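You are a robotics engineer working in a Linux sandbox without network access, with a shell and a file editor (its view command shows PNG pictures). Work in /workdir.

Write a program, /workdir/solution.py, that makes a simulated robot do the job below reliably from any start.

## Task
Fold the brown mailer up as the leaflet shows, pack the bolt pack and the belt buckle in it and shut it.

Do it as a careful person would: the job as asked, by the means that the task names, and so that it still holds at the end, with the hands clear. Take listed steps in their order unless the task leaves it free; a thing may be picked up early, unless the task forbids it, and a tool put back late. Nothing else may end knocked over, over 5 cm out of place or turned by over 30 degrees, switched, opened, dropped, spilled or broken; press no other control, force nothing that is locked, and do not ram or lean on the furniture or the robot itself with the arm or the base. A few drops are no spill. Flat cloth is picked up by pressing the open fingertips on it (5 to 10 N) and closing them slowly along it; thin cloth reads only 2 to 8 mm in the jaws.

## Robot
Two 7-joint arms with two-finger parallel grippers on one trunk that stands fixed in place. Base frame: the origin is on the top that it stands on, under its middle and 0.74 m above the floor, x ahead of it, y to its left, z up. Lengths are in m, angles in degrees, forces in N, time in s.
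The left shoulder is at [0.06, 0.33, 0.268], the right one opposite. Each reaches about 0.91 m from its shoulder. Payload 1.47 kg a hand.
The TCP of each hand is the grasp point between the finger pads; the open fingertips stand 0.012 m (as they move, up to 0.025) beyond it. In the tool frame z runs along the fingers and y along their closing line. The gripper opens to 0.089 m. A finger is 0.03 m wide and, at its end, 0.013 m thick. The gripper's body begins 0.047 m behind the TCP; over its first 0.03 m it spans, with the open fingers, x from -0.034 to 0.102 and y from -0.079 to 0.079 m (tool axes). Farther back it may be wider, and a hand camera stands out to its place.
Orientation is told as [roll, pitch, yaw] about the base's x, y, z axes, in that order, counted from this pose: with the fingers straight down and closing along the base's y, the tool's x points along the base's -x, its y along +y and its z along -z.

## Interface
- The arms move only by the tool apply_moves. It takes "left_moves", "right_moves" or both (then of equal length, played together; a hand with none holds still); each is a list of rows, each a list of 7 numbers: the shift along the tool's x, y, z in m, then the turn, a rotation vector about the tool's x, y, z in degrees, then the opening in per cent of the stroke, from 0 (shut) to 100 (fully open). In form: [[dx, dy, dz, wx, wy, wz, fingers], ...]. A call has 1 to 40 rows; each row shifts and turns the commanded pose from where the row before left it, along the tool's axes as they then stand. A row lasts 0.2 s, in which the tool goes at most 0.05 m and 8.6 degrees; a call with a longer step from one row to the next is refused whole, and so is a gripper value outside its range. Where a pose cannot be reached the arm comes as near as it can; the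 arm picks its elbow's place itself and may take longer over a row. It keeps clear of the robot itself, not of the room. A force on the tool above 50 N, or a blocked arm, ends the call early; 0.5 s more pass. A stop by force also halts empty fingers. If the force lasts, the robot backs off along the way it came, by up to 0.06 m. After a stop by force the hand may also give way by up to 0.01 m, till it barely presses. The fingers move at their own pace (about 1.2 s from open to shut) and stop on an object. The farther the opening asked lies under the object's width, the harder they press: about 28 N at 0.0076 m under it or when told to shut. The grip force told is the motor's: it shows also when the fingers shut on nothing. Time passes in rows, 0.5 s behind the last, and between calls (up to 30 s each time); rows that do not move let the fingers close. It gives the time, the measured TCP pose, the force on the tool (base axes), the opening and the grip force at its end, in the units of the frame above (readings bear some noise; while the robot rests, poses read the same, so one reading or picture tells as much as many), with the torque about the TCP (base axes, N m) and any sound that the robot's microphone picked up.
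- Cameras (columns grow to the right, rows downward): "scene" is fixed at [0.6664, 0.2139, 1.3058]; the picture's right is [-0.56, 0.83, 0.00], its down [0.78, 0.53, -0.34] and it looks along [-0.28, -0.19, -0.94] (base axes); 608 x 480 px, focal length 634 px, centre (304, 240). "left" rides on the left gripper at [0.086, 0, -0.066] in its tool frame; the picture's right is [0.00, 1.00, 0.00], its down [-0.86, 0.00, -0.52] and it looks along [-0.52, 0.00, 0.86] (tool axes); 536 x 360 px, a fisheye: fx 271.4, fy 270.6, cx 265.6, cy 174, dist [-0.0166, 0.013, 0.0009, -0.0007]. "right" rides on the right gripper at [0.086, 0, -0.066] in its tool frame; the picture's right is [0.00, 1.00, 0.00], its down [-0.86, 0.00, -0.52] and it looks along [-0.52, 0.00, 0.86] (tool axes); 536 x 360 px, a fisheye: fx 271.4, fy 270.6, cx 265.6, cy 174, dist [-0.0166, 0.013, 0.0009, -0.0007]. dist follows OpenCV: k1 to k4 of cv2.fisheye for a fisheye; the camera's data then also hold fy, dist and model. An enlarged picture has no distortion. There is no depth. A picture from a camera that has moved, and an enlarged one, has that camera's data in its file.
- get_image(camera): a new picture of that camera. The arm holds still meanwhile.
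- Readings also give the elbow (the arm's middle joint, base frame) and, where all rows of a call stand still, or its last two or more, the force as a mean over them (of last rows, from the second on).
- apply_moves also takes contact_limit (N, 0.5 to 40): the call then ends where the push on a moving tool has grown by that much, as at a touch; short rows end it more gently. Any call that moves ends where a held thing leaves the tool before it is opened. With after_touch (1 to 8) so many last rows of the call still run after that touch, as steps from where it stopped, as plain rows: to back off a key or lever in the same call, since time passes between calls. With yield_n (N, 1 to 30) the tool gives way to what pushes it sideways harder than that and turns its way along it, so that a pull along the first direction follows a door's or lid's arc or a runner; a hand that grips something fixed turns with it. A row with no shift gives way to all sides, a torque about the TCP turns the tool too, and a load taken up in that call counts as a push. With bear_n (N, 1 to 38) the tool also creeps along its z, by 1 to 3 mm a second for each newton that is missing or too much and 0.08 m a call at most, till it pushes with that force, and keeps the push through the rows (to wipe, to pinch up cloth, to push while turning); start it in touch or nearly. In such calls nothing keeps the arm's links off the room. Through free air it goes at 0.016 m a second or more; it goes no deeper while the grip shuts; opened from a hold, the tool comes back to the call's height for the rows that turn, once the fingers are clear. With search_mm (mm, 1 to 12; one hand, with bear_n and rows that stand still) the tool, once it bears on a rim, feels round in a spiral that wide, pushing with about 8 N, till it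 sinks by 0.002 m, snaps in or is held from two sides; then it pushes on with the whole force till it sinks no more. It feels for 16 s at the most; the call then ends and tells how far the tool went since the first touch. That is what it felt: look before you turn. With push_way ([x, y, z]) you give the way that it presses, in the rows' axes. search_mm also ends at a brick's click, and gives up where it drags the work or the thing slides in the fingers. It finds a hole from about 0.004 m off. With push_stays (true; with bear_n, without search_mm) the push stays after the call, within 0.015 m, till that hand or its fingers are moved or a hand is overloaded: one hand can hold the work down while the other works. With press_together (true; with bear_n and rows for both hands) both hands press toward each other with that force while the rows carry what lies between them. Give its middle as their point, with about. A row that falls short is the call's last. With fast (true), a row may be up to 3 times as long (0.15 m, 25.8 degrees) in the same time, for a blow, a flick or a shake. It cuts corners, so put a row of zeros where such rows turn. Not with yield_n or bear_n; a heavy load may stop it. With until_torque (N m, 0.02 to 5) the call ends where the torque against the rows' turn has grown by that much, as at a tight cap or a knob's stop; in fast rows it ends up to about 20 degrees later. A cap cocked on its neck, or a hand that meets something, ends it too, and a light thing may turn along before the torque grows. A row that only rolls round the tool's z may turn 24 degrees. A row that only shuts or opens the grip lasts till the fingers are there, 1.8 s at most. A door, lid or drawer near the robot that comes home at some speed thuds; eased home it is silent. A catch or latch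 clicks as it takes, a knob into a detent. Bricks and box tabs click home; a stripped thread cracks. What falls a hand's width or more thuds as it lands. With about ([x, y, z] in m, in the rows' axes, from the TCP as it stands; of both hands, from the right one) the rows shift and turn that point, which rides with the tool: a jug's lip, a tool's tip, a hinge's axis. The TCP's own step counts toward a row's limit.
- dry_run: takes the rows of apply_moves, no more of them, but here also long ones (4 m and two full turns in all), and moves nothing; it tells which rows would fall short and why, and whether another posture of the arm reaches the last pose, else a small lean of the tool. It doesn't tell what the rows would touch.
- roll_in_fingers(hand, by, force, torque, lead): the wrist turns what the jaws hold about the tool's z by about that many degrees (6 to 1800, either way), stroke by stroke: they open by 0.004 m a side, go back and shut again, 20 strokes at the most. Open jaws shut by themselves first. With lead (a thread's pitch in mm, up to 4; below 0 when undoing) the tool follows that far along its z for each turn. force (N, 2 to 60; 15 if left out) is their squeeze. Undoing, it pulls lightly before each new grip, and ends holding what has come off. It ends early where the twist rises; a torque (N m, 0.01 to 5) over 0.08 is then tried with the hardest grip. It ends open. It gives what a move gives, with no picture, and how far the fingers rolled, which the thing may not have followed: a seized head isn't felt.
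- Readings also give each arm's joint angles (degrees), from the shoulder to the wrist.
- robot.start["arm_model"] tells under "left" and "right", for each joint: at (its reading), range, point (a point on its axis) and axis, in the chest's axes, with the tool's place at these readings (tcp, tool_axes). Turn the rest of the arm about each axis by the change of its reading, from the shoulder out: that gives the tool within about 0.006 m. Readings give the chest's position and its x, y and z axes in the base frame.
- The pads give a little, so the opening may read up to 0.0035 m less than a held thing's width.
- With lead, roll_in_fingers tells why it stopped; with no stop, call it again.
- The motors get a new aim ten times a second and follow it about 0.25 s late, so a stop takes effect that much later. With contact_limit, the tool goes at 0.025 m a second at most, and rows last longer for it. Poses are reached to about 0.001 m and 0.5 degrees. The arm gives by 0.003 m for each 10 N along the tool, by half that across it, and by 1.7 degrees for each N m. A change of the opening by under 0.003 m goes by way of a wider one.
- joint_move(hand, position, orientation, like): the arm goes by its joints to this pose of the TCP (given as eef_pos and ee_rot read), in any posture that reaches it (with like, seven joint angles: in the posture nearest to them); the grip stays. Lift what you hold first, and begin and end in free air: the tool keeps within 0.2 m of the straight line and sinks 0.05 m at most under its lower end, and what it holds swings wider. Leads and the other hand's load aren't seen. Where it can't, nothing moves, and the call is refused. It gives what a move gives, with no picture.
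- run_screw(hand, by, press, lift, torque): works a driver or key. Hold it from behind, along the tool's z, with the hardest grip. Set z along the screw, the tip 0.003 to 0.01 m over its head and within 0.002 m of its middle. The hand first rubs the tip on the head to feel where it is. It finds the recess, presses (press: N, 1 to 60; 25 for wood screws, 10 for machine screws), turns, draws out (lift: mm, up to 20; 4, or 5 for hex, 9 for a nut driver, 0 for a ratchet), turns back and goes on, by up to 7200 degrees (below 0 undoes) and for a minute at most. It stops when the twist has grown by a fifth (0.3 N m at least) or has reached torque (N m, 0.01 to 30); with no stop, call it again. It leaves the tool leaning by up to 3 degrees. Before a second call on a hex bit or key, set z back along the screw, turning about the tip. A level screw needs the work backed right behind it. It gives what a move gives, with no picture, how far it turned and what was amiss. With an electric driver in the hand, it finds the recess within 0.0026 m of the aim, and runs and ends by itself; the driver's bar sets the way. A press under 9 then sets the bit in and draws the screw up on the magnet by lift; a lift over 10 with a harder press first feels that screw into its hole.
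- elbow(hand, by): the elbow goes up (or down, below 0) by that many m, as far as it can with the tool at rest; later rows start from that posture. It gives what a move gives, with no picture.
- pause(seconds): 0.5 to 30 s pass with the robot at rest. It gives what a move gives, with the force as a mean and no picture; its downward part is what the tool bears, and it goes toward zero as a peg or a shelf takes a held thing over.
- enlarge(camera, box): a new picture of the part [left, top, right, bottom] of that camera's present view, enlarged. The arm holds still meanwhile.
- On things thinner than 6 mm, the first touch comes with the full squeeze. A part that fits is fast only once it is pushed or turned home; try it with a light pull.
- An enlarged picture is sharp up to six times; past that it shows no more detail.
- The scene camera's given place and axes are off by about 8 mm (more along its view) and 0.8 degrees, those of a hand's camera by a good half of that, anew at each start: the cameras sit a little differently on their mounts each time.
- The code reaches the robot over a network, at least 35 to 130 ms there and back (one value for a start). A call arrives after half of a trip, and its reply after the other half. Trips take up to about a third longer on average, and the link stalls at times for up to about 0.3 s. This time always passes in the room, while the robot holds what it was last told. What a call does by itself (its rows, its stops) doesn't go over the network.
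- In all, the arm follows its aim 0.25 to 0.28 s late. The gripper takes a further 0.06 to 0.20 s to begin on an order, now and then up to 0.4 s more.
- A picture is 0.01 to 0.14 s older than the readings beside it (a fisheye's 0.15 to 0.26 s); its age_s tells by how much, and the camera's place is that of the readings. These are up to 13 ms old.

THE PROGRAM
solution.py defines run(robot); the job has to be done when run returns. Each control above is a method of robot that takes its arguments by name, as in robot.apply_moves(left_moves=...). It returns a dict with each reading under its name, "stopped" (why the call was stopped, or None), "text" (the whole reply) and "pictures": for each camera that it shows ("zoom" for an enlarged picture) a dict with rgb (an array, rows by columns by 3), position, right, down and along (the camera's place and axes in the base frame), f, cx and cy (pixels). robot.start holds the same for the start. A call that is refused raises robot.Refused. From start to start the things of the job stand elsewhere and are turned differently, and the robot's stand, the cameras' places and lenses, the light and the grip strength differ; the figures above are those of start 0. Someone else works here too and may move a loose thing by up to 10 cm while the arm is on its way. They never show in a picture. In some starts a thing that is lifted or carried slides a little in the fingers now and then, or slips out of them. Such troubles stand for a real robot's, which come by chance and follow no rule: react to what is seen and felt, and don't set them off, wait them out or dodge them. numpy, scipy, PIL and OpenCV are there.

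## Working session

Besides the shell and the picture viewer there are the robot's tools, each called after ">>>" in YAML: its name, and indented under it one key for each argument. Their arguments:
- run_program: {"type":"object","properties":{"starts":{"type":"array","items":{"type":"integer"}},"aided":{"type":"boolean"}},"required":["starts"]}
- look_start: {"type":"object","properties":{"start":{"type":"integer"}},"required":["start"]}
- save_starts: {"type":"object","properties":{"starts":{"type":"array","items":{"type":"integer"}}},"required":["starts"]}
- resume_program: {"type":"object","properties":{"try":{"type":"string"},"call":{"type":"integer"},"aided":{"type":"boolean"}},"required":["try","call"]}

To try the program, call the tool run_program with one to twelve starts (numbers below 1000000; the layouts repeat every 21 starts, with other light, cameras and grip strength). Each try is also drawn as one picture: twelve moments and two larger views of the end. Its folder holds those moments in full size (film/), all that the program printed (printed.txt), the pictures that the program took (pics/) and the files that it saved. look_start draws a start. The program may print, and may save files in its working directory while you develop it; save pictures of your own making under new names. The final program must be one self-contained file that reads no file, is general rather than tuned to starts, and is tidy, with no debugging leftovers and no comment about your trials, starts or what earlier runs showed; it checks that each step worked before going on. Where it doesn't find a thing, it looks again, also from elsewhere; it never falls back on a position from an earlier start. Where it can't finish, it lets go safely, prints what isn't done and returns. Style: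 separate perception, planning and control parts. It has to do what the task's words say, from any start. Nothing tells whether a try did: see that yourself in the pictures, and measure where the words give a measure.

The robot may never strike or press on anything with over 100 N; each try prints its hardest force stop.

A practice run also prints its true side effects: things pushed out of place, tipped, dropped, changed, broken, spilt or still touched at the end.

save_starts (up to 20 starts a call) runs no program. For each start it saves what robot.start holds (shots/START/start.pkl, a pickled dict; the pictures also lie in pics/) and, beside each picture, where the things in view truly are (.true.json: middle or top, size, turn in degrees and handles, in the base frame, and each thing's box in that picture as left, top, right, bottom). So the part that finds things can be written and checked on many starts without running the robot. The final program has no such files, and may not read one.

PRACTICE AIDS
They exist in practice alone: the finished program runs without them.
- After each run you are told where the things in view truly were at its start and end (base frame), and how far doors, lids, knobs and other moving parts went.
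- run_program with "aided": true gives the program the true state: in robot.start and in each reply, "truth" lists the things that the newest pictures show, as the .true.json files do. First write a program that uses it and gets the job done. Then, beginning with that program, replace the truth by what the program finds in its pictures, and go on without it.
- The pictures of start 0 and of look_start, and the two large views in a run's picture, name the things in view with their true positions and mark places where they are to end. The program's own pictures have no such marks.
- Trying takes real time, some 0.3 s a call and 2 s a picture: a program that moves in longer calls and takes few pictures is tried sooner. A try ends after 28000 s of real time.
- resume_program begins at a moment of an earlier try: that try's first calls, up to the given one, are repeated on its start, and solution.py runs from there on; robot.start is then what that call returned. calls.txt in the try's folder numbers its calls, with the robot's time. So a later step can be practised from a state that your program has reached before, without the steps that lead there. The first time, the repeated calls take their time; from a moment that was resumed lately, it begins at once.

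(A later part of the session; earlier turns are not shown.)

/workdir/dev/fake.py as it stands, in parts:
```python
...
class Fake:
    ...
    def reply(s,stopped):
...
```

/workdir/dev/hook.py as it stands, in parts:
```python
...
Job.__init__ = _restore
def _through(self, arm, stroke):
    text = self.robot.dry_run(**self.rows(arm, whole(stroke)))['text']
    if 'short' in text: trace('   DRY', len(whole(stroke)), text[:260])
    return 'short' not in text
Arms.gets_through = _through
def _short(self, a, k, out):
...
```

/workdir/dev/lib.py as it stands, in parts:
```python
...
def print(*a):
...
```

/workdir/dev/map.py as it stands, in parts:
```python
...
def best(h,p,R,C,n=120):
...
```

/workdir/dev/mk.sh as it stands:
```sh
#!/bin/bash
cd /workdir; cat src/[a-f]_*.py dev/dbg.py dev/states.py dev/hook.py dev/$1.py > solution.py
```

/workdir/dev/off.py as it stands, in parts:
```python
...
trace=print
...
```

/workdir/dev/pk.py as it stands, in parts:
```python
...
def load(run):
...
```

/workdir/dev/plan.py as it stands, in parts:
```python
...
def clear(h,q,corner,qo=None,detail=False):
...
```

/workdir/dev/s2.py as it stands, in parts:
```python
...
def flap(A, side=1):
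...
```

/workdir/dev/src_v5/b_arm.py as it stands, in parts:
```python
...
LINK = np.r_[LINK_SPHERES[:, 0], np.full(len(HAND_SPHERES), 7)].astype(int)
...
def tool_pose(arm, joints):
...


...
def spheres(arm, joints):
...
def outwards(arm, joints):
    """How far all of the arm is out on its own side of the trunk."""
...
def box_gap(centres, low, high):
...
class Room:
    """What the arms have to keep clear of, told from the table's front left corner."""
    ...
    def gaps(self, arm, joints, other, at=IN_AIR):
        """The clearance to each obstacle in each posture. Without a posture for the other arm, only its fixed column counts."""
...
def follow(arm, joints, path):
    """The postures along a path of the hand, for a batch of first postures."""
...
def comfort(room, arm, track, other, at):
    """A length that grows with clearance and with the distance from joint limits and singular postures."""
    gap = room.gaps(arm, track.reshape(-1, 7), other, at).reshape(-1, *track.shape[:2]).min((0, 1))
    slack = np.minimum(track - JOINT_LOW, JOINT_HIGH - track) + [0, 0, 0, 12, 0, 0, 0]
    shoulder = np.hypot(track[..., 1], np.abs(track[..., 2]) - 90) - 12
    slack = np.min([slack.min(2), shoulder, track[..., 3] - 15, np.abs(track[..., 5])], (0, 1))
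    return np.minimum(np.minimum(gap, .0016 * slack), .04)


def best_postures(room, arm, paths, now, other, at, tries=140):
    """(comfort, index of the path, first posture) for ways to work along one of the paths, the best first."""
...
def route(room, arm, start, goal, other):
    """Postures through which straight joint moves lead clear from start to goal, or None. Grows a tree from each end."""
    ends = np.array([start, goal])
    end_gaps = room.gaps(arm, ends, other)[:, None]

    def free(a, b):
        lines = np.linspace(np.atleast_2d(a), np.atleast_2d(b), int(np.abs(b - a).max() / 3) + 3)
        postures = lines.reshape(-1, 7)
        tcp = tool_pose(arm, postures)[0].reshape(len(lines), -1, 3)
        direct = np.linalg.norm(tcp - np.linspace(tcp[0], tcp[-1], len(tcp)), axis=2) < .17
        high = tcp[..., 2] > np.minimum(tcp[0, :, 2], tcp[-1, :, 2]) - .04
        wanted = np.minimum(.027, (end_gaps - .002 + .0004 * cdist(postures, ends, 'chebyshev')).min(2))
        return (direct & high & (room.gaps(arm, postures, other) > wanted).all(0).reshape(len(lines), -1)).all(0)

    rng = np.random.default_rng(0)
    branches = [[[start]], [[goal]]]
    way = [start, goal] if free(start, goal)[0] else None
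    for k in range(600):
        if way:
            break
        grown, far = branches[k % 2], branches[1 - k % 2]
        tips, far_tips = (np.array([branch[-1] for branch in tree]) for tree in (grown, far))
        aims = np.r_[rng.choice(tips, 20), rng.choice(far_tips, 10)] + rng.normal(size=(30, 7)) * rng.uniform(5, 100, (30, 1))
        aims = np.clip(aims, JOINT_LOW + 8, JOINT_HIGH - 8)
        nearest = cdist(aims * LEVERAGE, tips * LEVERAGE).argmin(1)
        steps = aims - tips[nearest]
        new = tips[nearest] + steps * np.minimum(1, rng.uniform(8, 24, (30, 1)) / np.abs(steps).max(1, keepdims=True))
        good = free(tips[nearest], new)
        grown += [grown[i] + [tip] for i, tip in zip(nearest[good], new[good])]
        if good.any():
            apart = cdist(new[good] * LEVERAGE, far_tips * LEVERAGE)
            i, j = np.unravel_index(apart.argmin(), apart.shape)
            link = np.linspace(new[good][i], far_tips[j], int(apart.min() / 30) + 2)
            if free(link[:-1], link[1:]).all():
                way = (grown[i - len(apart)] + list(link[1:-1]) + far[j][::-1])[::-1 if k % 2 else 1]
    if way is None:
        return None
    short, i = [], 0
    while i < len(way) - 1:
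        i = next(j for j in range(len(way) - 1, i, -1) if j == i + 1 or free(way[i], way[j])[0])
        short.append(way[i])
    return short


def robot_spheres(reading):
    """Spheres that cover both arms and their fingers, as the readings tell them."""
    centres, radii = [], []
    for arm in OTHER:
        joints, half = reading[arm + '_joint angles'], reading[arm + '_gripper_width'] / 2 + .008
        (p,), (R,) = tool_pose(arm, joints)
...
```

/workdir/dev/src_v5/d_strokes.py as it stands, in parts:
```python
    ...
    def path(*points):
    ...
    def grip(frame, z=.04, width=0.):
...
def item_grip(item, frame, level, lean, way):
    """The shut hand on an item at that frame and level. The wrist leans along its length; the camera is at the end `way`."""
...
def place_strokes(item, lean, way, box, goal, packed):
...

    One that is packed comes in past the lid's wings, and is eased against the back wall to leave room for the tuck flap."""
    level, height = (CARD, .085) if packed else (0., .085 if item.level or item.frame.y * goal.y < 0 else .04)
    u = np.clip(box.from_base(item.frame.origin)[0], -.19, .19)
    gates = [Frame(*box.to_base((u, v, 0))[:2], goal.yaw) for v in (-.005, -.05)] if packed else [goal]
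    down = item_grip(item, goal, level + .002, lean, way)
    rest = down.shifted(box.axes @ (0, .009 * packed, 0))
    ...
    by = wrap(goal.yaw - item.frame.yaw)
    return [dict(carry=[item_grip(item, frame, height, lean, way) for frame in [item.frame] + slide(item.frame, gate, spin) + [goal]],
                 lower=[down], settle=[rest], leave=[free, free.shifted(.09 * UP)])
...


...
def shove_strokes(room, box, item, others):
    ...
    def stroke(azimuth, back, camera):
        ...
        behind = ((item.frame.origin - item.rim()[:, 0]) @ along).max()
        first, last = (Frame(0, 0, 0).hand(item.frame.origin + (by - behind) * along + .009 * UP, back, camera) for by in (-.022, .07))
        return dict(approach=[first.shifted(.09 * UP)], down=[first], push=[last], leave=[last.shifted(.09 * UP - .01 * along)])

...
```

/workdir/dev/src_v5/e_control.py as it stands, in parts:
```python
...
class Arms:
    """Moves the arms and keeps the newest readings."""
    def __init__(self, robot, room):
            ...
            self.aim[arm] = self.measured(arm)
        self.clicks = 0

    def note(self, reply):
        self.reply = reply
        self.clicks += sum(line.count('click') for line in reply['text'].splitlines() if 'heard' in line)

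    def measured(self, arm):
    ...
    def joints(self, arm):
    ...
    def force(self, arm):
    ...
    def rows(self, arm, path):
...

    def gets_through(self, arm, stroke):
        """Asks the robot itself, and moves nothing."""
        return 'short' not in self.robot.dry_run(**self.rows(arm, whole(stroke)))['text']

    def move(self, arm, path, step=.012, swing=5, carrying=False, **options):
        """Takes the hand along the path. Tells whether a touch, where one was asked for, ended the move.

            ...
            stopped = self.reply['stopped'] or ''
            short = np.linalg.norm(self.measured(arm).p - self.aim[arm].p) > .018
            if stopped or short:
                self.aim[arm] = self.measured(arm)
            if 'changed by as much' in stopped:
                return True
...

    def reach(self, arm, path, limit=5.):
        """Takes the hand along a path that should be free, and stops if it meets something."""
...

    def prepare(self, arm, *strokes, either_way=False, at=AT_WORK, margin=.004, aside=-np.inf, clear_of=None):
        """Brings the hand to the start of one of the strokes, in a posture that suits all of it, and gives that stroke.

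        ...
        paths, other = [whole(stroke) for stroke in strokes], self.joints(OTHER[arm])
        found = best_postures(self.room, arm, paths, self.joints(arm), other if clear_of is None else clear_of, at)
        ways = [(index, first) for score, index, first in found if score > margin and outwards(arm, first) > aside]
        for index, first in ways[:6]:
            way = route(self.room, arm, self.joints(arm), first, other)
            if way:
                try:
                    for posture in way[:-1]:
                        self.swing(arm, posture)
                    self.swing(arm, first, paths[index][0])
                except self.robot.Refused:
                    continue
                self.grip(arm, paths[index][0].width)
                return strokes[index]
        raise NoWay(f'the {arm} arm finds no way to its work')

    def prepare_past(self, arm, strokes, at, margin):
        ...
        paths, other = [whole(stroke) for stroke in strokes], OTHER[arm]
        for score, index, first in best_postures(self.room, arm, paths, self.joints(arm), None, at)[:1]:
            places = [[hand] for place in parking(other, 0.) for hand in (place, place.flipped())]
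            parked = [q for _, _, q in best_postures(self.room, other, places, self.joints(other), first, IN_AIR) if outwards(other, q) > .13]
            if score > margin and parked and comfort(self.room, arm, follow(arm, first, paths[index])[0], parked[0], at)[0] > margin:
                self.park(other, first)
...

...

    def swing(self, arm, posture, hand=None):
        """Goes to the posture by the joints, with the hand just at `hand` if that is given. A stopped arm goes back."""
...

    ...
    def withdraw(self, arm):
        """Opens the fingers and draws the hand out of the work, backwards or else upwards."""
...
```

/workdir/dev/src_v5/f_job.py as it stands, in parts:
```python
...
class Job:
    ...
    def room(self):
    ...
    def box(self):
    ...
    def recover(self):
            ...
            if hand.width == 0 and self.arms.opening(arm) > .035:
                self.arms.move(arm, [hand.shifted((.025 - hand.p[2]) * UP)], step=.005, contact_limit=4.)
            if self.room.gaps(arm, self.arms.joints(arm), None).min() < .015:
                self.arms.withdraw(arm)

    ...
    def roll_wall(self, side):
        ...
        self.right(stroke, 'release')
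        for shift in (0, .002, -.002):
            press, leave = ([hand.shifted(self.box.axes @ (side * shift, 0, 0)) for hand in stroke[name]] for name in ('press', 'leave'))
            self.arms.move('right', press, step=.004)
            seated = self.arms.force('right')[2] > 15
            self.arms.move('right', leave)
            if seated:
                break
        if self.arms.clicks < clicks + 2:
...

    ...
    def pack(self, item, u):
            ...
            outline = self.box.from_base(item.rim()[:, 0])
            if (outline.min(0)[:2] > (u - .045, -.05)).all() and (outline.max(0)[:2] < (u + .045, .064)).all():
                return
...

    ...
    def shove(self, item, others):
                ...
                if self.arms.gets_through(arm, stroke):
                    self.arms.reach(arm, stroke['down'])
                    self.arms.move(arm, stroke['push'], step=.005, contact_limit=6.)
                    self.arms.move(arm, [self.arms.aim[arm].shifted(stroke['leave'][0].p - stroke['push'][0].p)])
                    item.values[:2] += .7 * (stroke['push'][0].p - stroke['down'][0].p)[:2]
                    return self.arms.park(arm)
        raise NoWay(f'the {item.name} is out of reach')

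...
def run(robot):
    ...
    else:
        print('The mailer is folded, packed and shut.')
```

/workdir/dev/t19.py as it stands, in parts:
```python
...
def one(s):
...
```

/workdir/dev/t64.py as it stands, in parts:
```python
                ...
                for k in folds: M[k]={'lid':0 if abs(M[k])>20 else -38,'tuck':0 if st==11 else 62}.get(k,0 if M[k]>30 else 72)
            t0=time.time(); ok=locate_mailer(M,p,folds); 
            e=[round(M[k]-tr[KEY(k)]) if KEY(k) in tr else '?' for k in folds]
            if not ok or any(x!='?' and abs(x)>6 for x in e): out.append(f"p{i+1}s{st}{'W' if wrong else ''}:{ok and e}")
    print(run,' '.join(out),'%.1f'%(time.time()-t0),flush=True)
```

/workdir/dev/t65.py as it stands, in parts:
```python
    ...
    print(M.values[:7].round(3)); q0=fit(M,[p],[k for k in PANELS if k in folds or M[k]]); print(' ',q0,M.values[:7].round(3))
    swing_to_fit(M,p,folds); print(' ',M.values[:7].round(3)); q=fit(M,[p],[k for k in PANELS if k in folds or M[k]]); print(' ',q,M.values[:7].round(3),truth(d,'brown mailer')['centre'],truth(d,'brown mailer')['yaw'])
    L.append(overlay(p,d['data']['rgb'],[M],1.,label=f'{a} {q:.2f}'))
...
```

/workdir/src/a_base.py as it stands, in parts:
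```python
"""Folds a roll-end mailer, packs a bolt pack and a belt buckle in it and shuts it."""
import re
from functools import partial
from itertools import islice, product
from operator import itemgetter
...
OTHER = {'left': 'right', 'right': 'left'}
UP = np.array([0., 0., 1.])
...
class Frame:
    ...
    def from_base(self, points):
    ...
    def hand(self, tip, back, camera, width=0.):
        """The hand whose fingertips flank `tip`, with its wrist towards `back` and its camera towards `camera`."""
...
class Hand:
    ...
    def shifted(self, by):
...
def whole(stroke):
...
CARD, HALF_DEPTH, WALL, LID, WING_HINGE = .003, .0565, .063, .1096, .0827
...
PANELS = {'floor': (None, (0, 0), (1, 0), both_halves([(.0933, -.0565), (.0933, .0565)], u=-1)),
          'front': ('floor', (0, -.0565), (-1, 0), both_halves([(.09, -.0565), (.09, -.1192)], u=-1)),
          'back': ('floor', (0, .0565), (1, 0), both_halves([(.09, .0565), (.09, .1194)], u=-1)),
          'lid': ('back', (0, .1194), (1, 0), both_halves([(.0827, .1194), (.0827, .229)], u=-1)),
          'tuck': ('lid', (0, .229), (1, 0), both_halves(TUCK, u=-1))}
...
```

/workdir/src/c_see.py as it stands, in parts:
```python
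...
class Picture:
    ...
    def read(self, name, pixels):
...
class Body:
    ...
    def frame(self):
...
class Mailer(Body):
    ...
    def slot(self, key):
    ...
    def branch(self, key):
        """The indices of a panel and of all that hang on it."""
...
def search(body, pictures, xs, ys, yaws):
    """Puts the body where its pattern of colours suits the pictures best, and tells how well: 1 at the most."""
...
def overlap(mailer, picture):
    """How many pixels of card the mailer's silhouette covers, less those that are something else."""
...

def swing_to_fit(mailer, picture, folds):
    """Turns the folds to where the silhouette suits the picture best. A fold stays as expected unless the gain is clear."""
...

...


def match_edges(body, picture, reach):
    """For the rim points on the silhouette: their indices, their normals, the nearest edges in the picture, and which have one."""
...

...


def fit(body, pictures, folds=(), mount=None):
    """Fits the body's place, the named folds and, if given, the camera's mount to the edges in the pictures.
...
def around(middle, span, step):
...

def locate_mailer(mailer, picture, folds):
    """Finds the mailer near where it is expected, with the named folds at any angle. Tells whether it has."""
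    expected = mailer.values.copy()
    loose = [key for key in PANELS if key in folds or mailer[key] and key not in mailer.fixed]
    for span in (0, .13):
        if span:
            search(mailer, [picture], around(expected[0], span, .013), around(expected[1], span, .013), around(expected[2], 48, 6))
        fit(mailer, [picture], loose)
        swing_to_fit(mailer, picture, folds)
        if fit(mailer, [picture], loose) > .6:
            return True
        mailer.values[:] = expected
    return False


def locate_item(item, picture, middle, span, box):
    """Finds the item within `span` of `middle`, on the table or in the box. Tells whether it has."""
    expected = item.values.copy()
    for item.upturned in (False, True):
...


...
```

View /workdir/pics/a.png

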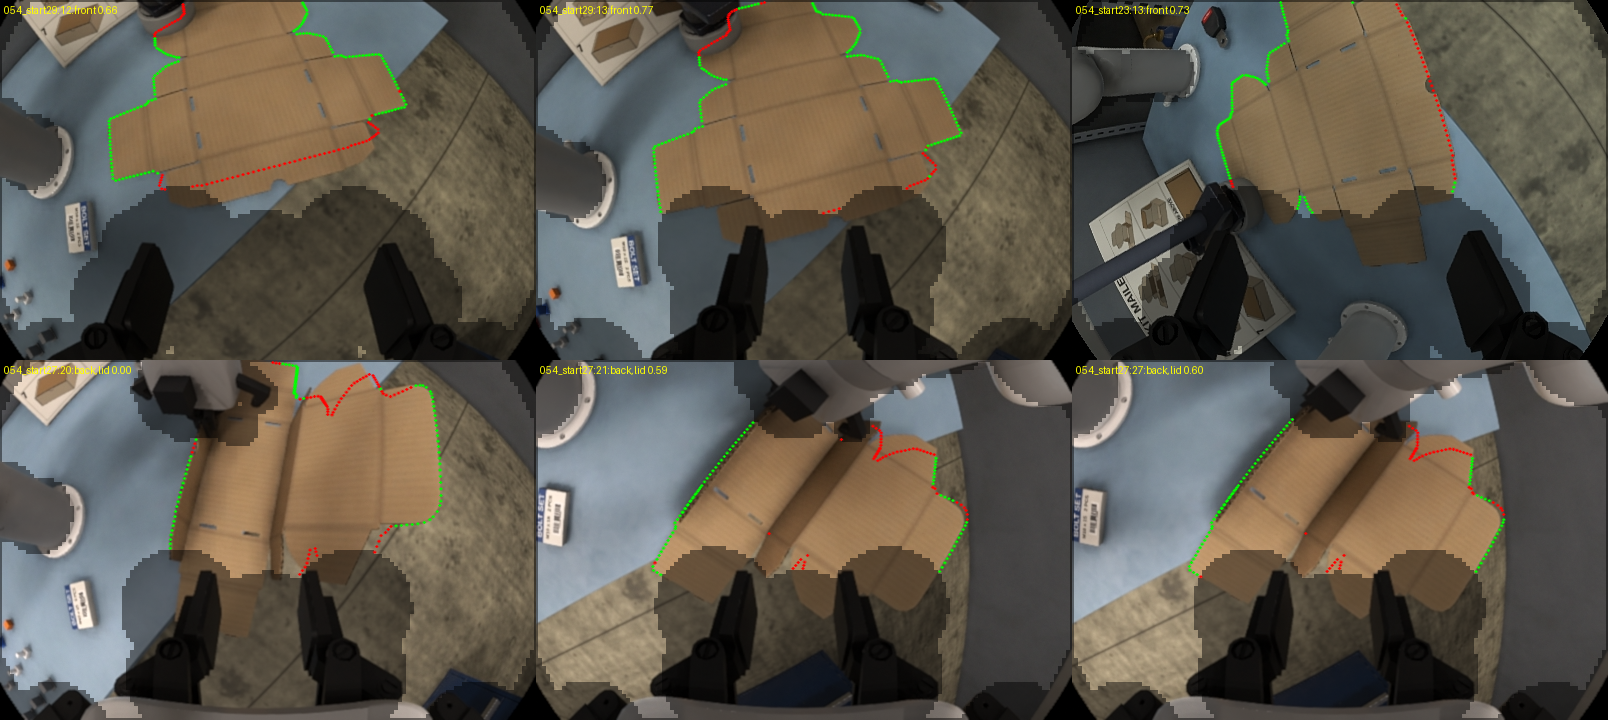

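```bash
cd /workdir; python - <<'E'
p='src/c_see.py'; s=open(p).read()
a=s.index('def swing_to_fit'); b=s.index('def match_edges')
s=s[:a]+'''def swing_to_fit(mailer, picture, expected):
    """Turns the folds to where the silhouette suits the picture best. Each stays at its expected angle unless the gain is clear."""
    slots, usual = [mailer.slot(key) for key in expected], np.array(list(expected.values()))
    sizes = np.array([min(100, sum(len(mailer.slabs[i].fill) for i in mailer.branch(key))) for key in expected])
    choices = [[a for a in around(angle, 144, 9) if (-75 if key == 'lid' else -9) < a < 140] for key, angle in expected.items()]

    def merit(angles):
        mailer.values[slots] = angles
        return overlap(mailer, picture) - sizes @ np.interp(np.abs(angles - usual), (0, 18, 140), (0, 3, 5))
    mailer.values[slots] = max(product(*choices), key=merit)


'''+s[b:]
a=s.index('def locate_mailer'); b=s.index('def locate_item')
s=s[:a]+'''def locate_mailer(mailer, picture, folds):
    """Finds the mailer near where it is expected, with the named folds at any angle. Tells whether it has."""
    before, angles = mailer.values.copy(), {key: mailer[key] for key in folds}
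    loose = [key for key in PANELS if key in folds or mailer[key] and key not in mailer.fixed]
    for span in (0, .13):
        if span:
            search(mailer, [picture], around(before[0], span, .013), around(before[1], span, .013), around(before[2], 48, 6))
        fit(mailer, [picture], loose)
        for _ in range(2):
            swing_to_fit(mailer, picture, angles)
            share = fit(mailer, [picture], loose)
        if share > .6:
            return True
        mailer.values[:] = before
    return False


'''+s[b:]
open(p,'w').write(s)
E
sed -i "s/t0=time.time(); ok=locate_mailer(M,p,folds); /t0=time.time(); ok=locate_mailer(M,p,folds); T=max(globals().get('T',0),time.time()-t0)/; s/'%.1f'%(time.time()-t0)/'%.1f'%T/" dev/t64.py
export OMP_NUM_THREADS=1 OPENBLAS_NUM_THREADS=1
python dev/t64.py "054_start23 054_start24 054_start25 054_start27 054_start28 054_start29 048_start0 048_start1 048_start5 048_start12" w > /tmp/a.txt 2>&1 &
python dev/t64.py "054_start31 054_start32 054_start34 054_start36 054_start37 054_start38 048_start3 048_start9 048_start14 048_start17" w > /tmp/b.txt 2>&1; wait; cat /tmp/a.txt /tmp/b.txt
```

```text
054_start23 p13s2W:False 0.6
054_start24  0.6
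054_start25 p13s2W:[52] p14s2W:False 0.6
054_start27 p20s3:False p20s3W:False p21s3:False p21s3W:False p22s3:False p22s3W:False p23s3:False p23s3W:False p24s3:False p24s3W:False p25s3:False p25s3W:False p26s3:False p26s3W:False p27s3:False p27s3W:False 1.0
054_start28 p12s2W:[8] p13s2W:[8] p14s2W:[8] 1.0
054_start29 p12s2W:[45] p13s2:[10] p14s2W:[7] 1.0
048_start0  1.0
048_start1 p11s2W:[11] 1.0
048_start5  1.0
048_start12 p13s2W:False 1.0
054_start31 p12s2W:False 0.6
054_start32  0.6
054_start34  0.6
054_start36 p12s2W:[8] 0.6
054_start37 p13s2W:False 0.8
054_start38 p12s2W:[9] 0.8
048_start3  0.9
048_start9  0.9
048_start14 p12s2W:[9] 0.9
048_start17 p12s2W:[9] 0.9
```

```bash
cd /workdir; sed -i 's/swing_to_fit(M,p,folds)/swing_to_fit(M,p,{k:M[k] for k in folds})/' dev/t65.py; export OMP_NUM_THREADS=1 OPENBLAS_NUM_THREADS=1; python dev/t65.py 054_start27:20:back,lid 054_start27:21:back,lid 054_start27:22:back,lid 054_start27:23:back,lid 054_start27:24:back,lid 054_start27:25:back,lid | cut -c1-100
```

```text
[  0.259  -0.07  -59.573   0.     89.736  33.784  27.124]
  0.0 [  0.258  -0.07  -59.894   0.     91.394  32.006  28.156]
  [  0.258  -0.07  -59.894   0.     91.394  77.006 -34.844]
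  0.7738095238095238 [  0.261  -0.071 -59.299   0.     88.67   76.607 -32.794] [0.259, -0.07, 0.002]
[  0.259  -0.07  -59.573   0.     89.736  33.784  27.124]
  0.5833333333333334 [  0.26   -0.071 -59.883   0.     90.227  34.788  31.531]
  [  0.26   -0.071 -59.883   0.     90.227  79.788 -31.469]
  0.8682170542635659 [  0.26   -0.071 -59.91    0.     90.611  78.41  -32.418] [0.259, -0.07, 0.002]
[  0.259  -0.07  -59.573   0.     89.736  33.784  27.124]
  0.0 [  0.252  -0.062 -63.06    0.     93.081  34.206  25.308]
  [  0.252  -0.062 -63.06    0.     93.081  34.206  25.308]
  0.0 [  0.253  -0.065 -61.594   0.     96.024  33.723  27.203] [0.259, -0.07, 0.002] -60.0
[  0.259  -0.07  -59.573   0.     89.736  33.784  27.124]
  0.0 [  0.255  -0.071 -60.465   0.     94.022  32.396  25.965]
  [  0.255  -0.071 -60.465   0.     94.022  86.396 -64.035]
  0.7350427350427351 [  0.259  -0.072 -59.59    0.     90.784  88.777 -62.553] [0.259, -0.07, 0.002]
[  0.259  -0.07  -59.573   0.     89.736  33.784  27.124]
  0.0 [  0.261  -0.074 -59.027   0.     89.625  33.787  31.856]
  [  0.261  -0.074 -59.027   0.     89.625  33.787  31.856]
  0.0 [  0.261  -0.073 -59.221   0.     89.494  33.259  32.809] [0.259, -0.07, 0.002] -60.0
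[  0.259  -0.07  -59.573   0.     89.736  33.784  27.124]
  0.0 [  0.255  -0.07  -60.722   0.     94.084  36.515  28.05 ]
  [  0.255  -0.07  -60.722   0.     94.084  72.515 -25.95 ]
  0.0 [  0.258  -0.072 -60.272   0.     92.109  72.343 -26.672] [0.259, -0.07, 0.002] -60.0
```

View /workdir/pics/a.png

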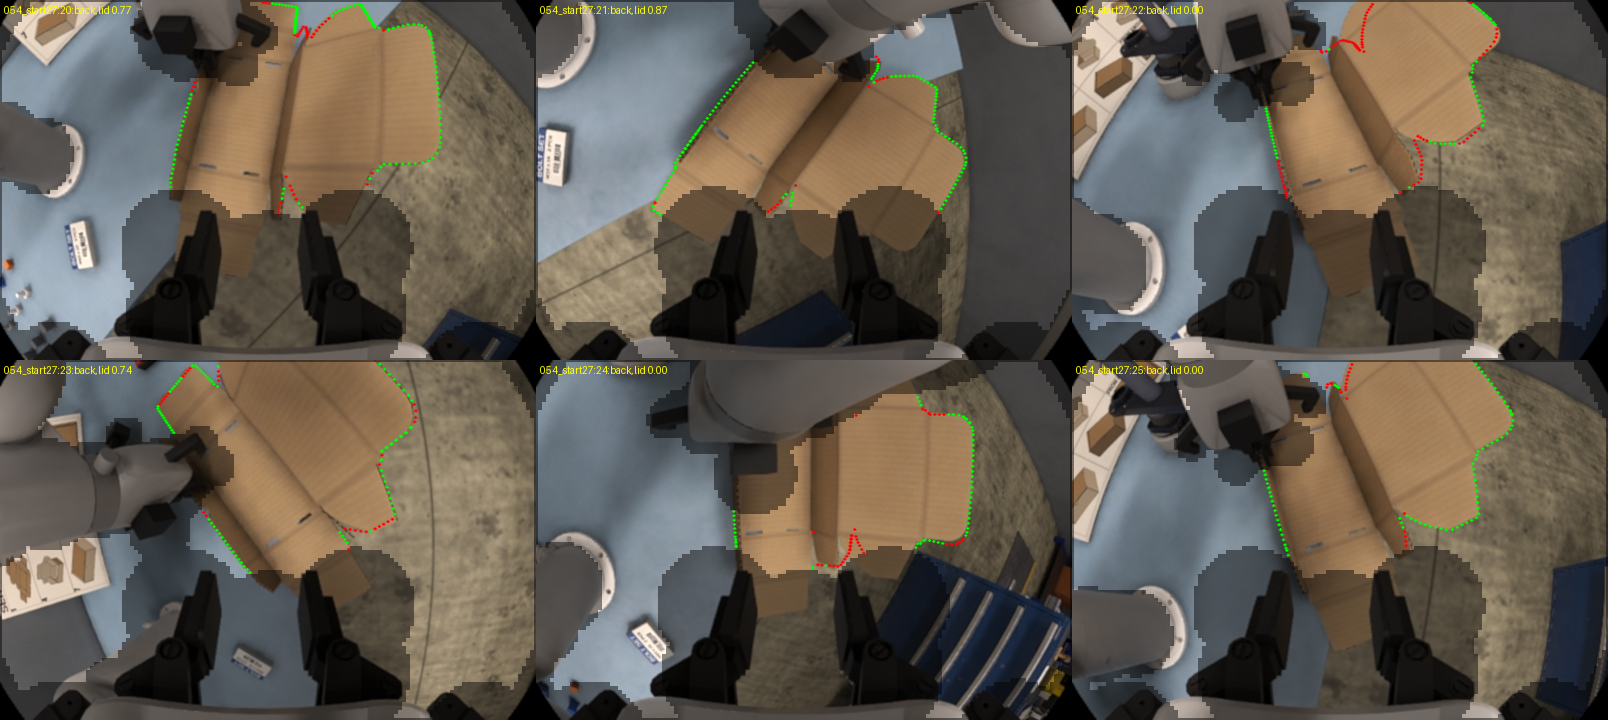

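```bash
cd /workdir; python - <<'E'
def sub(p,*pairs):
    s=open(p).read()
    for a,b in pairs:
        assert s.count(a)==1,(p,a,s.count(a))
        s=s.replace(a,b)
    open(p,'w').write(s)
sub('src/b_arm.py',("+ [0, 0, 0, 12, 0, 0, 0]","+ [0, 0, 0, 2, 0, 0, 0]"))
sub('src/a_base.py',("import re\n","import re\nfrom contextlib import suppress\n"))
sub('src/e_control.py',
("""        self.clicks = 0

""","""        self.clicks = 0
        self.begun = {arm: self.joints(arm) for arm in OTHER}      # the posture in which the present stroke began
        self.shunned = {arm: [] for arm in OTHER}                  # such postures from which the arm did not get through

"""),
('''    def gets_through(self, arm, stroke):
        """Asks the robot itself, and moves nothing."""
        return 'short' not in self.robot.dry_run(**self.rows(arm, whole(stroke)))['text']
''','''    def gets_through(self, arm, stroke, other_stays=True):
        """Asks the robot itself, and moves nothing."""
        text = self.robot.dry_run(**self.rows(arm, whole(stroke)))['text']
        return 'fall short' not in text or 'other arm' in text and not other_stays
'''),
("""            short = np.linalg.norm(self.measured(arm).p - self.aim[arm].p) > .018
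            if stopped or short:
                self.aim[arm] = self.measured(arm)
""","""            short = 'out of reach' in self.reply['text']
            if stopped or short:
                self.aim[arm] = self.measured(arm)
            if short or 'blocked' in stopped:
                self.shunned[arm].append(self.begun[arm])
"""),
("""    def prepare(self, arm, *strokes,""","""    def postures(self, arm, paths, other, at, margin):
        \"\"\"Yields the index of a path and a posture to begin it in, the most comfortable first.\"\"\"
        for score, index, first in best_postures(self.room, arm, paths, self.joints(arm), other, at):
            if score > margin and (len(paths[index]) == 1 or all(np.abs(first - bad).max() > 20 for bad in self.shunned[arm])):
                yield index, first

    def prepare(self, arm, *strokes,"""),
("""        found = best_postures(self.room, arm, paths, self.joints(arm), other if clear_of is None else clear_of, at)
        ways = [(index, first) for score, index, first in found if score > margin and outwards(arm, first) > aside]
        for index, first in ways[:6]:
            way = route(self.room, arm, self.joints(arm), first, other)
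            if way:
                try:
                    for posture in way[:-1]:
                        self.swing(arm, posture)
                    self.swing(arm, first, paths[index][0])
                except self.robot.Refused:
                    continue
                self.grip(arm, paths[index][0].width)
                return strokes[index]
""","""        found = self.postures(arm, paths, other if clear_of is None else clear_of, at, margin)
        for index, first in islice((way for way in found if outwards(arm, way[1]) > aside), 6):
            if self.go_to(arm, first, paths[index][0]):
                if len(paths[index]) == 1 or self.gets_through(arm, strokes[index], other_stays=False):
                    return strokes[index]
                self.shunned[arm].append(first)
"""),
("""        for score, index, first in best_postures(self.room, arm, paths, self.joints(arm), None, at)[:1]:
""","""        for index, first in islice(self.postures(arm, paths, None, at, margin), 1):
"""),
("if score > margin and parked and comfort(","if parked and comfort("),
("""    def swing(self, arm, posture, hand=None):""","""    def go_to(self, arm, posture, hand):
        \"\"\"Takes the arm round all obstacles to the posture that has its hand at `hand`. Tells whether there was a way.\"\"\"
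        way = route(self.room, arm, self.joints(arm), posture, self.joints(OTHER[arm]))
        if not way:
            return False
        try:
            for waypoint in way[:-1]:
                self.swing(arm, waypoint)
            self.swing(arm, posture, hand)
        except self.robot.Refused:
            return False
        self.begun[arm] = posture
        self.grip(arm, hand.width)
        return True

    def swing(self, arm, posture, hand=None):"""))
sub('src/f_job.py',
("""                self.arms.move(arm, [hand.shifted((.025 - hand.p[2]) * UP)], step=.005, contact_limit=4.)
            if self.room.gaps(arm, self.arms.joints(arm), None).min() < .015:
""","""                with suppress(Trouble):
                    self.arms.move(arm, [hand.shifted((.025 - hand.p[2]) * UP)], step=.005, contact_limit=4.)
                self.arms.withdraw(arm)
            elif self.room.gaps(arm, self.arms.joints(arm), None).min() < .015:
"""),
("""        for shift in (0, .002, -.002):
""","""        firm_presses = 0
        for shift in (0, 0, .002, -.002):
"""),
("""            seated = self.arms.force('right')[2] > 15
            self.arms.move('right', leave)
            if seated:
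""","""            firm_presses += self.arms.force('right')[2] > 15
            self.arms.move('right', leave)
            if firm_presses == 2:
"""),
("(u - .045, -.05)","(u - .045, -.058)"),
("""                    self.arms.reach(arm, stroke['down'])
                    self.arms.move(arm, stroke['push'], step=.005, contact_limit=6.)
                    self.arms.move(arm, [self.arms.aim[arm].shifted(stroke['leave'][0].p - stroke['push'][0].p)])
                    item.values[:2] += .7 * (stroke['push'][0].p - stroke['down'][0].p)[:2]
""","""                    down, push, leave = (stroke[name][0].p for name in ('down', 'push', 'leave'))
                    self.arms.move(arm, stroke['down'], step=.005, contact_limit=4.)
                    self.arms.move(arm, [self.arms.aim[arm].shifted(push - down)], step=.005, contact_limit=10.)
                    self.arms.move(arm, [self.arms.aim[arm].shifted(leave - push)])
                    item.values[:2] += .7 * (push - down)[:2]
"""))
sub('src/d_strokes.py',
("for by in (-.022, .07))","for by in (-.028, .07))"),
("""    One that is packed comes in past the lid's wings, and is eased against the back wall to leave room for the tuck flap.\"\"\"
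    level, height = (CARD, .085) if packed else (0., .085 if item.level or item.frame.y * goal.y < 0 else .04)
""","""    It goes low, except near the mailer. One that is packed comes in past the lid's wings, and is eased against the back
    wall to leave room for the tuck flap.\"\"\"
    def carried(frame):
        apart = box_gap(box.from_base(frame.origin), (-.095, -.06, 0), (.095, .06, 0))
        return item_grip(item, frame, np.interp(apart, (.09, .14), (.085, .035)), lean, way)
"""),
("down = item_grip(item, goal, level + .002, lean, way)","down = item_grip(item, goal, CARD * packed + .002, lean, way)"),
("[item_grip(item, frame, height, lean, way) for frame in [item.frame]","[carried(frame) for frame in [item.frame]"))
sub('dev/hook.py',("""def _through(self, arm, stroke):
    text = self.robot.dry_run(**self.rows(arm, whole(stroke)))['text']
    if 'short' in text: trace('   DRY', len(whole(stroke)), text[:260])
    return 'short' not in text
""","""def _through(self, arm, stroke, other_stays=True):
    text = self.robot.dry_run(**self.rows(arm, whole(stroke)))['text']
    if 'short' in text: trace('   DRY', len(whole(stroke)), np.round(self.joints(arm)), text[:260])
    return 'fall short' not in text or 'other arm' in text and not other_stays
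_move0 = Arms.move
def _predicting(self, arm, path, *a, **k):
    q0, aim = self.joints(arm), self.aim[arm]
    try: return _move0(self, arm, path, *a, **k)
    finally:
        q = self.joints(arm); T = follow(arm, q0, [aim] + list(path))[0][:, 0]
        if np.linalg.norm(self.aim[arm].p - path[-1].p) < .001 and np.abs(T[-1] - q).max() > 8 or self.reply['stopped'] and 'blocked' in self.reply['stopped']:
            trace('   DEV', np.round(q0), np.round(T[-1]), np.round(q), 'J4max %.0f' % T[:, 3].max())
        g = self.room.gaps(arm, q, None)[:8].min()
        if g < .012: trace('   NEAR %.3f' % g, np.round(q))
Arms.move = _predicting
"""))
E
cat dev/t19.py; cat dev/t38.py | head -50
```

```text
# kinematic dry run of the whole job on saved starts
exec(open("/workdir/dev/off.py").read()); exec(open("/workdir/dev/fake.py").read()); import time,io,contextlib
from multiprocessing import Pool
def one(s):
    global table_edge,fit,search,locate_mailer,locate_item,best_postures
    R=Fake(s,physics=False); r=start(s); T={n:truth(r,n) for n in('brown mailer','bolt pack','belt buckle')}; buf=io.StringIO(); seen=set(); t0=time.time(); low={}
    for n in T:
        if T[n] is None: T[n]={'centre':[.2,.38 if 'buck' in n else -.25],'yaw':30}
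    def put(b,n):
        if n not in seen: b.put(Frame(*T[n]['centre'][:2],T[n]['yaw'])); seen.add(n)
        return True
    table_edge=lambda p,a,o:CORNER[s%21][a]; fit=lambda *a,**k:1; search=lambda m,*a:put(m,'brown mailer'); locate_mailer=lambda *a:True; locate_item=lambda it,*a:put(it,it.name)
    Eyes.picture=lambda e,a:None; Arms.feel=lambda *a:None; Arms.opening=lambda a,h:max(.003,a.reply[h+'_gripper_width']) if a.reply[h+'_gripper_width']<.03 else .03
    _am=R.apply_moves
    def am(**k):
        o=_am(**k); o['text']='heard: click, click'
        if k.get('contact_limit')==2.: o['stopped']='changed by as much'
        return o
    R.apply_moves=am
    def prep(a,arm,*st,**k):
        who=sys._getframe(1).f_code.co_name
        q0=a.joints(arm); t1=time.time()
        try: o=_prep(a,arm,*st,**k)
        except NoWay:
            print('-'+who[:6]+arm[0]+'%.0f'%(time.time()-t1),end=' ')
            if who=='park': print(np.round(q0))
            if who not in('pictures','prepare_past','drag','park'): why(a.room,arm,sum(st[0].values(),[]),a.joints(arm),a.joints(OTHER[arm]))
            raise
        c=comfort(a.room,arm,follow(arm,a.joints(arm),sum(o.values(),[]))[0],a.joints(OTHER[arm]),k.get('at',AT_WORK))[0]
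        if os.environ.get('V') and arm[0] in os.environ['V']: print('\n',who,arm[0],np.round(q0),'->',np.round(a.joints(arm)),'%.0f %.1fs'%(1000*c,time.time()-t1),end='')
        if c<.015: print('%s:%s=%.0f'%(who,arm[0],1000*c),end=' ')
        if who=='prepare_past': f=sys._getframe(2).f_locals; print(*(('PICK',arm[0],f['lean'],f['way'],'box' if f['packed'] else 'spot') if 'lean' in f else ('SHOVE',arm[0])),end=' ')
        if who=='drag': print('drag',sys._getframe(1).f_locals['u'],end=' ')
        if who=='take_hold' and not low: low[1]=1; print('shift',sys._getframe(1).f_locals['self'].shift,sys._getframe(1).f_locals['self'].bulge,end=' ')
        return o
    Arms.prepare=prep
    with contextlib.redirect_stdout(buf): run(R)
    return '%d t=%.0f cpu=%.0f gap=%.3f '%(s,R.t,time.time()-t0,R.mingap)+buf.getvalue().strip()[:3000 if os.environ.get('V') else 700]
if __name__=='__main__':
    for o in Pool(2,maxtasksperchild=1).imap(one,eval(sys.argv[1])): print(o,flush=True)
# packing dry run with given or random item places
exec(open("/workdir/dev/t37.py").read().split("if __name__")[0]); import io,contextlib
def one(a):
    global locate_item
    (xe,ye),shift,P,B=a; job=setup(xe,ye,shift,14 if ye>.5 else 0); t0=time.time(); buf=io.StringIO()
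    for it,v in zip(job.items,(P,B)): it.put(Frame(*v))
    R=job.arms.robot; R.q={'left':np.array([-10,17,60,128,0,80,0.]),'right':np.array([10,-17,-12,128,-4,68,0.])} if 0 else R.q
    locate_item=lambda it,*a:True; Eyes.picture=lambda e,a:None; Arms.feel=lambda *a:None; Job.look=lambda *a:None; Eyes.find_item=lambda *a:None
    def prep(a,arm,*st,**k):
        who=sys._getframe(1).f_code.co_name
        try: o=_prep(a,arm,*st,**k)
        except NoWay:
            print('-'+who[:4]+arm[0],end=' '); raise
        if who=='prepare_past': f=sys._getframe(2).f_locals; print('[%s %d %d %s %.0f]'%(arm[0],f['lean'],f['way'],'box' if f['packed'] else np.round(f['group'][0].origin[:2],2),1000*f['margin']) if 'lean' in f else '[SHOVE %s]'%arm[0],end=' ')
        return o
    Arms.prepare=prep
    with contextlib.redirect_stdout(buf):
        try:
            job.arms.room=Room(.37,.54 if ye>.5 else .49); job.mind(); job.arms.park('right'); job.arms.prepare('left',dict(a=[Frame(0,0,0).hand((.4,.1,.4),UP,U,.08)]),either_way=True,at=IN_AIR); job.arms.room=Room(xe,ye); job.mind(); job.arms.park('left')
            for it,u in zip(job.items,(.03,-.031)): job.pack(it,u); it.level=CARD; print('|',end=' ')
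        except Trouble as e: print('FAIL',e)
    return '%s %.2f P%s B%s cpu%.0f '%((xe,ye),shift,np.round(P,2),np.round(B,2),time.time()-t0)+buf.getvalue().strip()[:300]
if __name__=='__main__':
    cases=[]
    for s in eval(sys.argv[1]):
        if s<42:
            r=start(s); g=lambda n:(lambda t:(*t['centre'][:2],t['yaw']) if t else (.2,.38,30))(truth(r,n)); cases.append((CORNER[s%21],0,g('bolt pack'),g('belt buckle')))
        else:
            rng=np.random.default_rng(s); xe,ye=CORNER[rng.integers(21)]
            while 1:
                P=rng.uniform((.08,-.45,0),(xe-.05,-.17,360)); B=rng.uniform((.04,.17,0),(xe-.05,ye-.06,360))
                if np.hypot(P[0]-.06,P[1]+.33)>.11 and np.hypot(B[0]-.06,B[1]-.33)>.11 and box_gap(work_place(Room(xe,ye),1,0).from_base((*P[:2],0)),(-.1,-.06,-1),(.1,.06,1))>.045: break
            cases.append(((xe,ye),0,P,B))
    for s,o in zip(eval(sys.argv[1]),Pool(2,maxtasksperchild=1).imap(one,cases)): print(s,o,flush=True)
```

```bash
cd /workdir; export OMP_NUM_THREADS=1 OPENBLAS_NUM_THREADS=1; grep -n 'dry_run\|out of reach\|short' dev/fake.py | head; timeout 570 python dev/t19.py "range(21,42)" 2>&1 | sed 's/The mailer is folded, packed and shut./OK/' | cut -c1-330
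```

```text
146:Fake.dry_run = lambda s, **k: {'text': 'every row is in reach'}
21 t=618 cpu=24 gap=0.016 drag -0.125 shift 0.02 (0.06, -0.02) PICK l 0 1 box PICK l 0 1 box OK
22 t=673 cpu=41 gap=0.009 -picturr0 -picturr0 -picturr0 -picturr0 -dragr0 drag 0.125 drag 0 shift 0 (0.06, -0.02) take_hold:l=10 take_hold:l=13 PICK l -20 1 spot PICK l 0 1 box PICK r -20 1 spot PICK r 0 1 box OK
23 t=669 cpu=33 gap=0.017 drag -0.125 shift 0 (0.06, -0.02) PICK r 0 -1 spot PICK l 0 1 box PICK r -50 1 spot PICK r 0 1 box OK
24 t=654 cpu=30 gap=0.009 -picturr0 -picturr0 -picturr0 -picturr0 drag:r=12 drag -0.125 shift 0 (0.06, -0.02) take_hold:l=10 take_hold:l=13 PICK r 0 1 box SHOVE r PICK r 0 1 box OK
25 t=644 cpu=26 gap=0.020 drag -0.125 shift 0 (0.06, -0.02) PICK r -35 1 spot PICK l 0 1 box PICK r 0 1 box OK
26 t=617 cpu=19 gap=0.020 -picturr0 -picturr0 -picturr0 -picturr0 drag -0.125 take_hold:l=14 shift 0 (0.06, -0.05) PICK r 0 1 box PICK r 0 1 box OK
27 t=689 cpu=38 gap=0.009 -picturr0 -picturr0 -picturr0 -picturr0 -dragr0 -dragr0 drag 0 -dragr0 drag 0.125 drag 0 shift 0 (0.06, -0.02) take_hold:l=10 take_hold:l=13 PICK r -20 1 spot PICK l 0 1 box SHOVE r PICK r 0 1 box OK
28 t=653 cpu=26 gap=0.006 -picturr0 drag -0.125 shift 0 (0.06, -0.02) PICK l 0 1 box prepare_past:r=6 PICK r 20 1 spot PICK r 0 1 box OK
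29 t=671 cpu=33 gap=0.018 -picturr0 -picturr0 -picturr0 -picturr0 -dragr0 drag 0.125 drag 0 shift 0 (0.06, -0.02) PICK r 20 -1 spot PICK l 0 1 box PICK l -35 -1 spot PICK r 0 1 box OK
```

```bash
cd /workdir; export OMP_NUM_THREADS=1 OPENBLAS_NUM_THREADS=1; pkill -f t19.py; ls shots | tr '\n' ' '; cat > /tmp/one.py <<'E'
import faulthandler; faulthandler.dump_traceback_later(100,exit=True)
exec(open('/workdir/dev/t19.py').read().split("if __name__")[0])
print(one(30))
E
python /tmp/one.py 2>&1 | tail -20 | cut -c1-300
```

```text
0 1 10 11 12 13 14 15 16 17 18 19 2 20 21 22 23 24 25 26 27 28 29 3 30 31 32 33 34 35 36 37 38 39 4 5 6 7 8 9 Timeout (0:01:40)!
Thread 0x00007efececba780 (most recent call first):
  File "/workdir/src/b_arm.py", line 90 in box_gap
  File "/workdir/src/b_arm.py", line 126 in gaps
  File "/workdir/src/b_arm.py", line 183 in free
  File "/workdir/src/b_arm.py", line 198 in route
  File "/workdir/src/e_control.py", line 123 in go_to
  File "/workdir/src/e_control.py", line 98 in prepare
  File "<string>", line 23 in prep
  File "/workdir/src/e_control.py", line 119 in park
  File "/workdir/src/f_job.py", line 387 in carry
  File "/workdir/src/f_job.py", line 321 in pack
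  File "/workdir/src/f_job.py", line 416 in run
  File "<string>", line 37 in one
  File "/tmp/one.py", line 3 in <module>
```

```bash
cd /workdir; export OMP_NUM_THREADS=1 OPENBLAS_NUM_THREADS=1; cat > /tmp/one.py <<'E'
exec(open('/workdir/dev/t19.py').read().split("if __name__")[0])
_r=route
def route(room,arm,a,b,o):
    t=time.time(); w=_r(room,arm,a,b,o)
    if w is None or time.time()-t>3:
        np.set_printoptions(linewidth=200,suppress=True)
        sys.stderr.write(f'{arm} {a.round()} {b.round()} {o.round()} {time.time()-t:.0f}s {w is not None}\n{room.gaps(arm,a,o)[:,0].round(3)} {tool_pose(arm,a)[0]}\n')
        if w is None: pickle.dump((room.front,room.end,room.work,arm,a,b,o),open('/tmp/route.pkl','wb')); os._exit(0)
    return w
print(one(30))
E
timeout 200 python /tmp/one.py 2>&1 | tail -20 | cut -c1-300
```

```text
right [ 129.   50. -115.  154.   32.   74.  -57.] [ 65. -26. -49. 125. -20.  74.  25.] [-50. -22.  40. 126.  15.  72. -17.] 15s False
[0.659 0.661 0.658 0.664 0.677 0.224 0.05  0.019 0.059 0.265 0.15  0.054 0.044 0.131 0.146 0.103 0.231 0.528 0.127 0.112 0.205 0.286] [[ 0.2946 -0.2963  0.1239]]
```

```bash
cd /workdir; export OMP_NUM_THREADS=1 OPENBLAS_NUM_THREADS=1; cat > /tmp/r.py <<'E'
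exec(open('/workdir/dev/off.py').read()); import time
np.set_printoptions(linewidth=200,suppress=True)
f,e,w,arm,a,b,o=pickle.load(open('/tmp/route.pkl','rb')); room=Room(f,e); room.work=w
src=open('/workdir/src/b_arm.py').read(); s=src[src.index('def route'):src.index('def robot_spheres')].replace("    if way is None:\n","    globals()['B']=branches\n    if way is None:\n"); exec(s)
print(f,e,route(room,arm,a,b,o)); 
for t in B:
    T=np.array([x[-1] for x in t]); print(len(T),T.min(0).round(),T.max(0).round())
print(np.c_[LINK,spheres(arm,a)[0].round(2)][[8,11,14,16,18,21,25,28]])
for t in np.linspace(0,1,11): g=room.gaps(arm,a+(b-a)*t,o)[:,0]; print((a+(b-a)*t).round(),g.min().round(3),g.argmin(),tool_pose(arm,a+(b-a)*t)[0].round(2))
E
python /tmp/r.py
```

```text
0.37 0.54 None
22 [ 129.   39. -133.  138.   18.   58.  -70.] [ 137.   55. -108.  162.   49.   91.  -40.]
4111 [-154.  -90. -167.    5. -141.  -82. -142.] [118. 110. 150. 173. 154. 162.  99.]
[[ 2.   -0.03 -0.27  0.36]
 [ 2.   -0.02 -0.24  0.37]
 [ 3.   -0.04 -0.12  0.46]
 [ 4.   -0.03 -0.2   0.53]
 [ 4.    0.07 -0.18  0.54]
 [ 4.    0.16 -0.16  0.44]
 [ 5.    0.28 -0.26  0.38]
 [ 6.    0.36 -0.24  0.37]]
[ 129.   50. -115.  154.   32.   74.  -57.] 0.019 7 [[ 0.29 -0.3   0.12]]
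[ 123.   42. -108.  151.   27.   74.  -48.] 0.019 7 [[ 0.29 -0.3   0.11]]
[ 116.   35. -102.  148.   21.   74.  -40.] 0.023 7 [[ 0.29 -0.3   0.1 ]]
[110.  27. -95. 145.  16.  74. -32.] 0.022 11 [[ 0.29 -0.3   0.09]]
[104.  19. -89. 142.  11.  74. -24.] 0.018 12 [[ 0.3  -0.29  0.09]]
[ 97.  12. -82. 139.   6.  74. -16.] 0.002 12 [[ 0.31 -0.28  0.1 ]]
[ 91.   4. -75. 137.   0.  74.  -7.] 0.006 12 [[ 0.33 -0.26  0.11]]
[ 84.  -4. -69. 134.  -5.  74.   1.] 0.029 12 [[ 0.36 -0.26  0.13]]
[ 78. -11. -62. 131. -10.  74.   9.] 0.065 12 [[ 0.39 -0.26  0.17]]
[ 72. -19. -56. 128. -15.  74.  17.] 0.079 7 [[ 0.42 -0.26  0.21]]
[ 65. -26. -49. 125. -20.  74.  25.] 0.065 7 [[ 0.45 -0.28  0.27]]
```

```bash
cd /workdir; export OMP_NUM_THREADS=1 OPENBLAS_NUM_THREADS=1; cat > dev/sub.py <<'E'
def sub(p,*pairs):
    s=open('/workdir/'+p).read()
    for a,b in pairs:
        assert s.count(a)==1,(p,a,s.count(a))
        s=s.replace(a,b)
    open('/workdir/'+p,'w').write(s)
E
python - <<'E'
exec(open('/workdir/dev/sub.py').read())
sub('src/b_arm.py',
('''or None. Grows a tree from each end."""''','''or None.

    Grows a tree from each end. The longer that takes, the less clearance will do."""'''),
("wanted = np.minimum(.027, (","wanted = np.minimum(clearance, ("),
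("    branches = [[[start]], [[goal]]]\n","    branches, clearance = [[[start]], [[goal]]], .027\n"),
("""    for k in range(600):
        if way:
            break
        grown, far = branches[k % 2], branches[1 - k % 2]
""","""    for clearance in np.interp(range(500), (120, 300), (.027, .013)):
        if way:
            break
        grown, far = sorted(branches, key=len)
"""),
("rng.uniform(8, 24, (30, 1))","rng.uniform(5, 24, (30, 1))"),
("[::-1 if k % 2 else 1]","[::1 if grown is branches[0] else -1]"))
E
python /tmp/r.py | head -3; (timeout 550 python dev/t19.py "list(range(30,40))+[19,20]" 2>&1 | sed 's/The mailer is folded, packed and shut./OK/' | cut -c1-330)
```

```text
0.37 0.54 [array([ 78.9597,   5.5918, -77.447 , 132.4995,   9.8152,  61.5759,  -6.165 ]), array([ 65.1021, -26.4318, -48.9629, 125.4114, -20.4763,  73.699 ,  25.273 ])]
157 [ 106.    2. -153.   75.  -29.   -7.  -89.] [138.  57. -71. 169.  74. 133.  19.]
156 [  -5.  -52. -131.   55.  -61.   35.  -51.] [121.  54.  16. 157.  51. 120.  58.]
30 t=670 cpu=42 gap=0.018 drag -0.125 shift 0 (0.06, -0.02) PICK r -20 -1 spot PICK l 0 1 box PICK l 0 1 spot PICK r 0 1 box OK
31 t=670 cpu=49 gap=0.020 -picturr0 -picturr0 -picturr0 -picturr0 drag -0.125 take_hold:l=14 shift 0 (0.06, -0.02) PICK r 20 1 spot PICK r 0 1 box PICK l -20 -1 spot PICK r 0 1 box OK
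32 t=687 cpu=44 gap=0.020 drag -0.125 shift 0 (0.06, -0.02) prepare_past:l=10 SHOVE l PICK r -20 1 spot PICK l 0 1 box PICK r 0 1 spot PICK r 0 1 box OK
33 t=666 cpu=50 gap=0.019 drag -0.125 shift 0 (0.06, -0.02) PICK l 20 -1 spot PICK l 0 1 box PICK l 0 -1 spot PICK r 0 1 box OK
34 t=612 cpu=27 gap=0.016 drag -0.125 shift 0.04 (0.06, -0.05) PICK r 0 -1 box PICK l 0 1 box OK
35 t=643 cpu=40 gap=0.016 drag -0.125 shift 0 (0.06, -0.02) PICK l 0 1 box PICK l 0 -1 spot PICK r 0 1 box OK
36 t=642 cpu=28 gap=0.020 drag 0 shift 0 (0.06, -0.02) PICK r -20 1 spot PICK l 0 1 box PICK r 0 1 box OK
37 t=636 cpu=28 gap=0.020 drag -0.125 shift 0 (0.06, -0.02) PICK l 0 1 box PICK r 20 1 spot PICK r 0 1 box OK
38 t=626 cpu=32 gap=0.017 drag -0.125 shift 0.04 (0.06, -0.02) PICK l 0 1 box PICK l 0 1 box OK
39 t=665 cpu=53 gap=0.009 -picturr0 -picturr0 -picturr0 -picturr0 drag 0 shift 0 (0.06, -0.02) PICK r 0 1 spot PICK l 0 1 box prepare_past:r=8 PICK r -50 1 spot PICK r 0 1 box OK
19 t=647 cpu=26 gap=0.020 -dragr0 drag 0.125 drag 0 shift 0 (0.06, -0.02) PICK l 0 1 box PICK l 0 1 spot PICK r 0 1 box OK
20 t=637 cpu=24 gap=0.020 drag -0.125 shift 0 (0.06, -0.02) PICK l 0 1 box PICK l 0 1 spot PICK r 0 1 box OK
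```

```bash
cd /workdir
dev/mk.sh e0; python -c "
import ast;ast.parse(open('/workdir/solution.py').read())"
```

```text
(no output)
```

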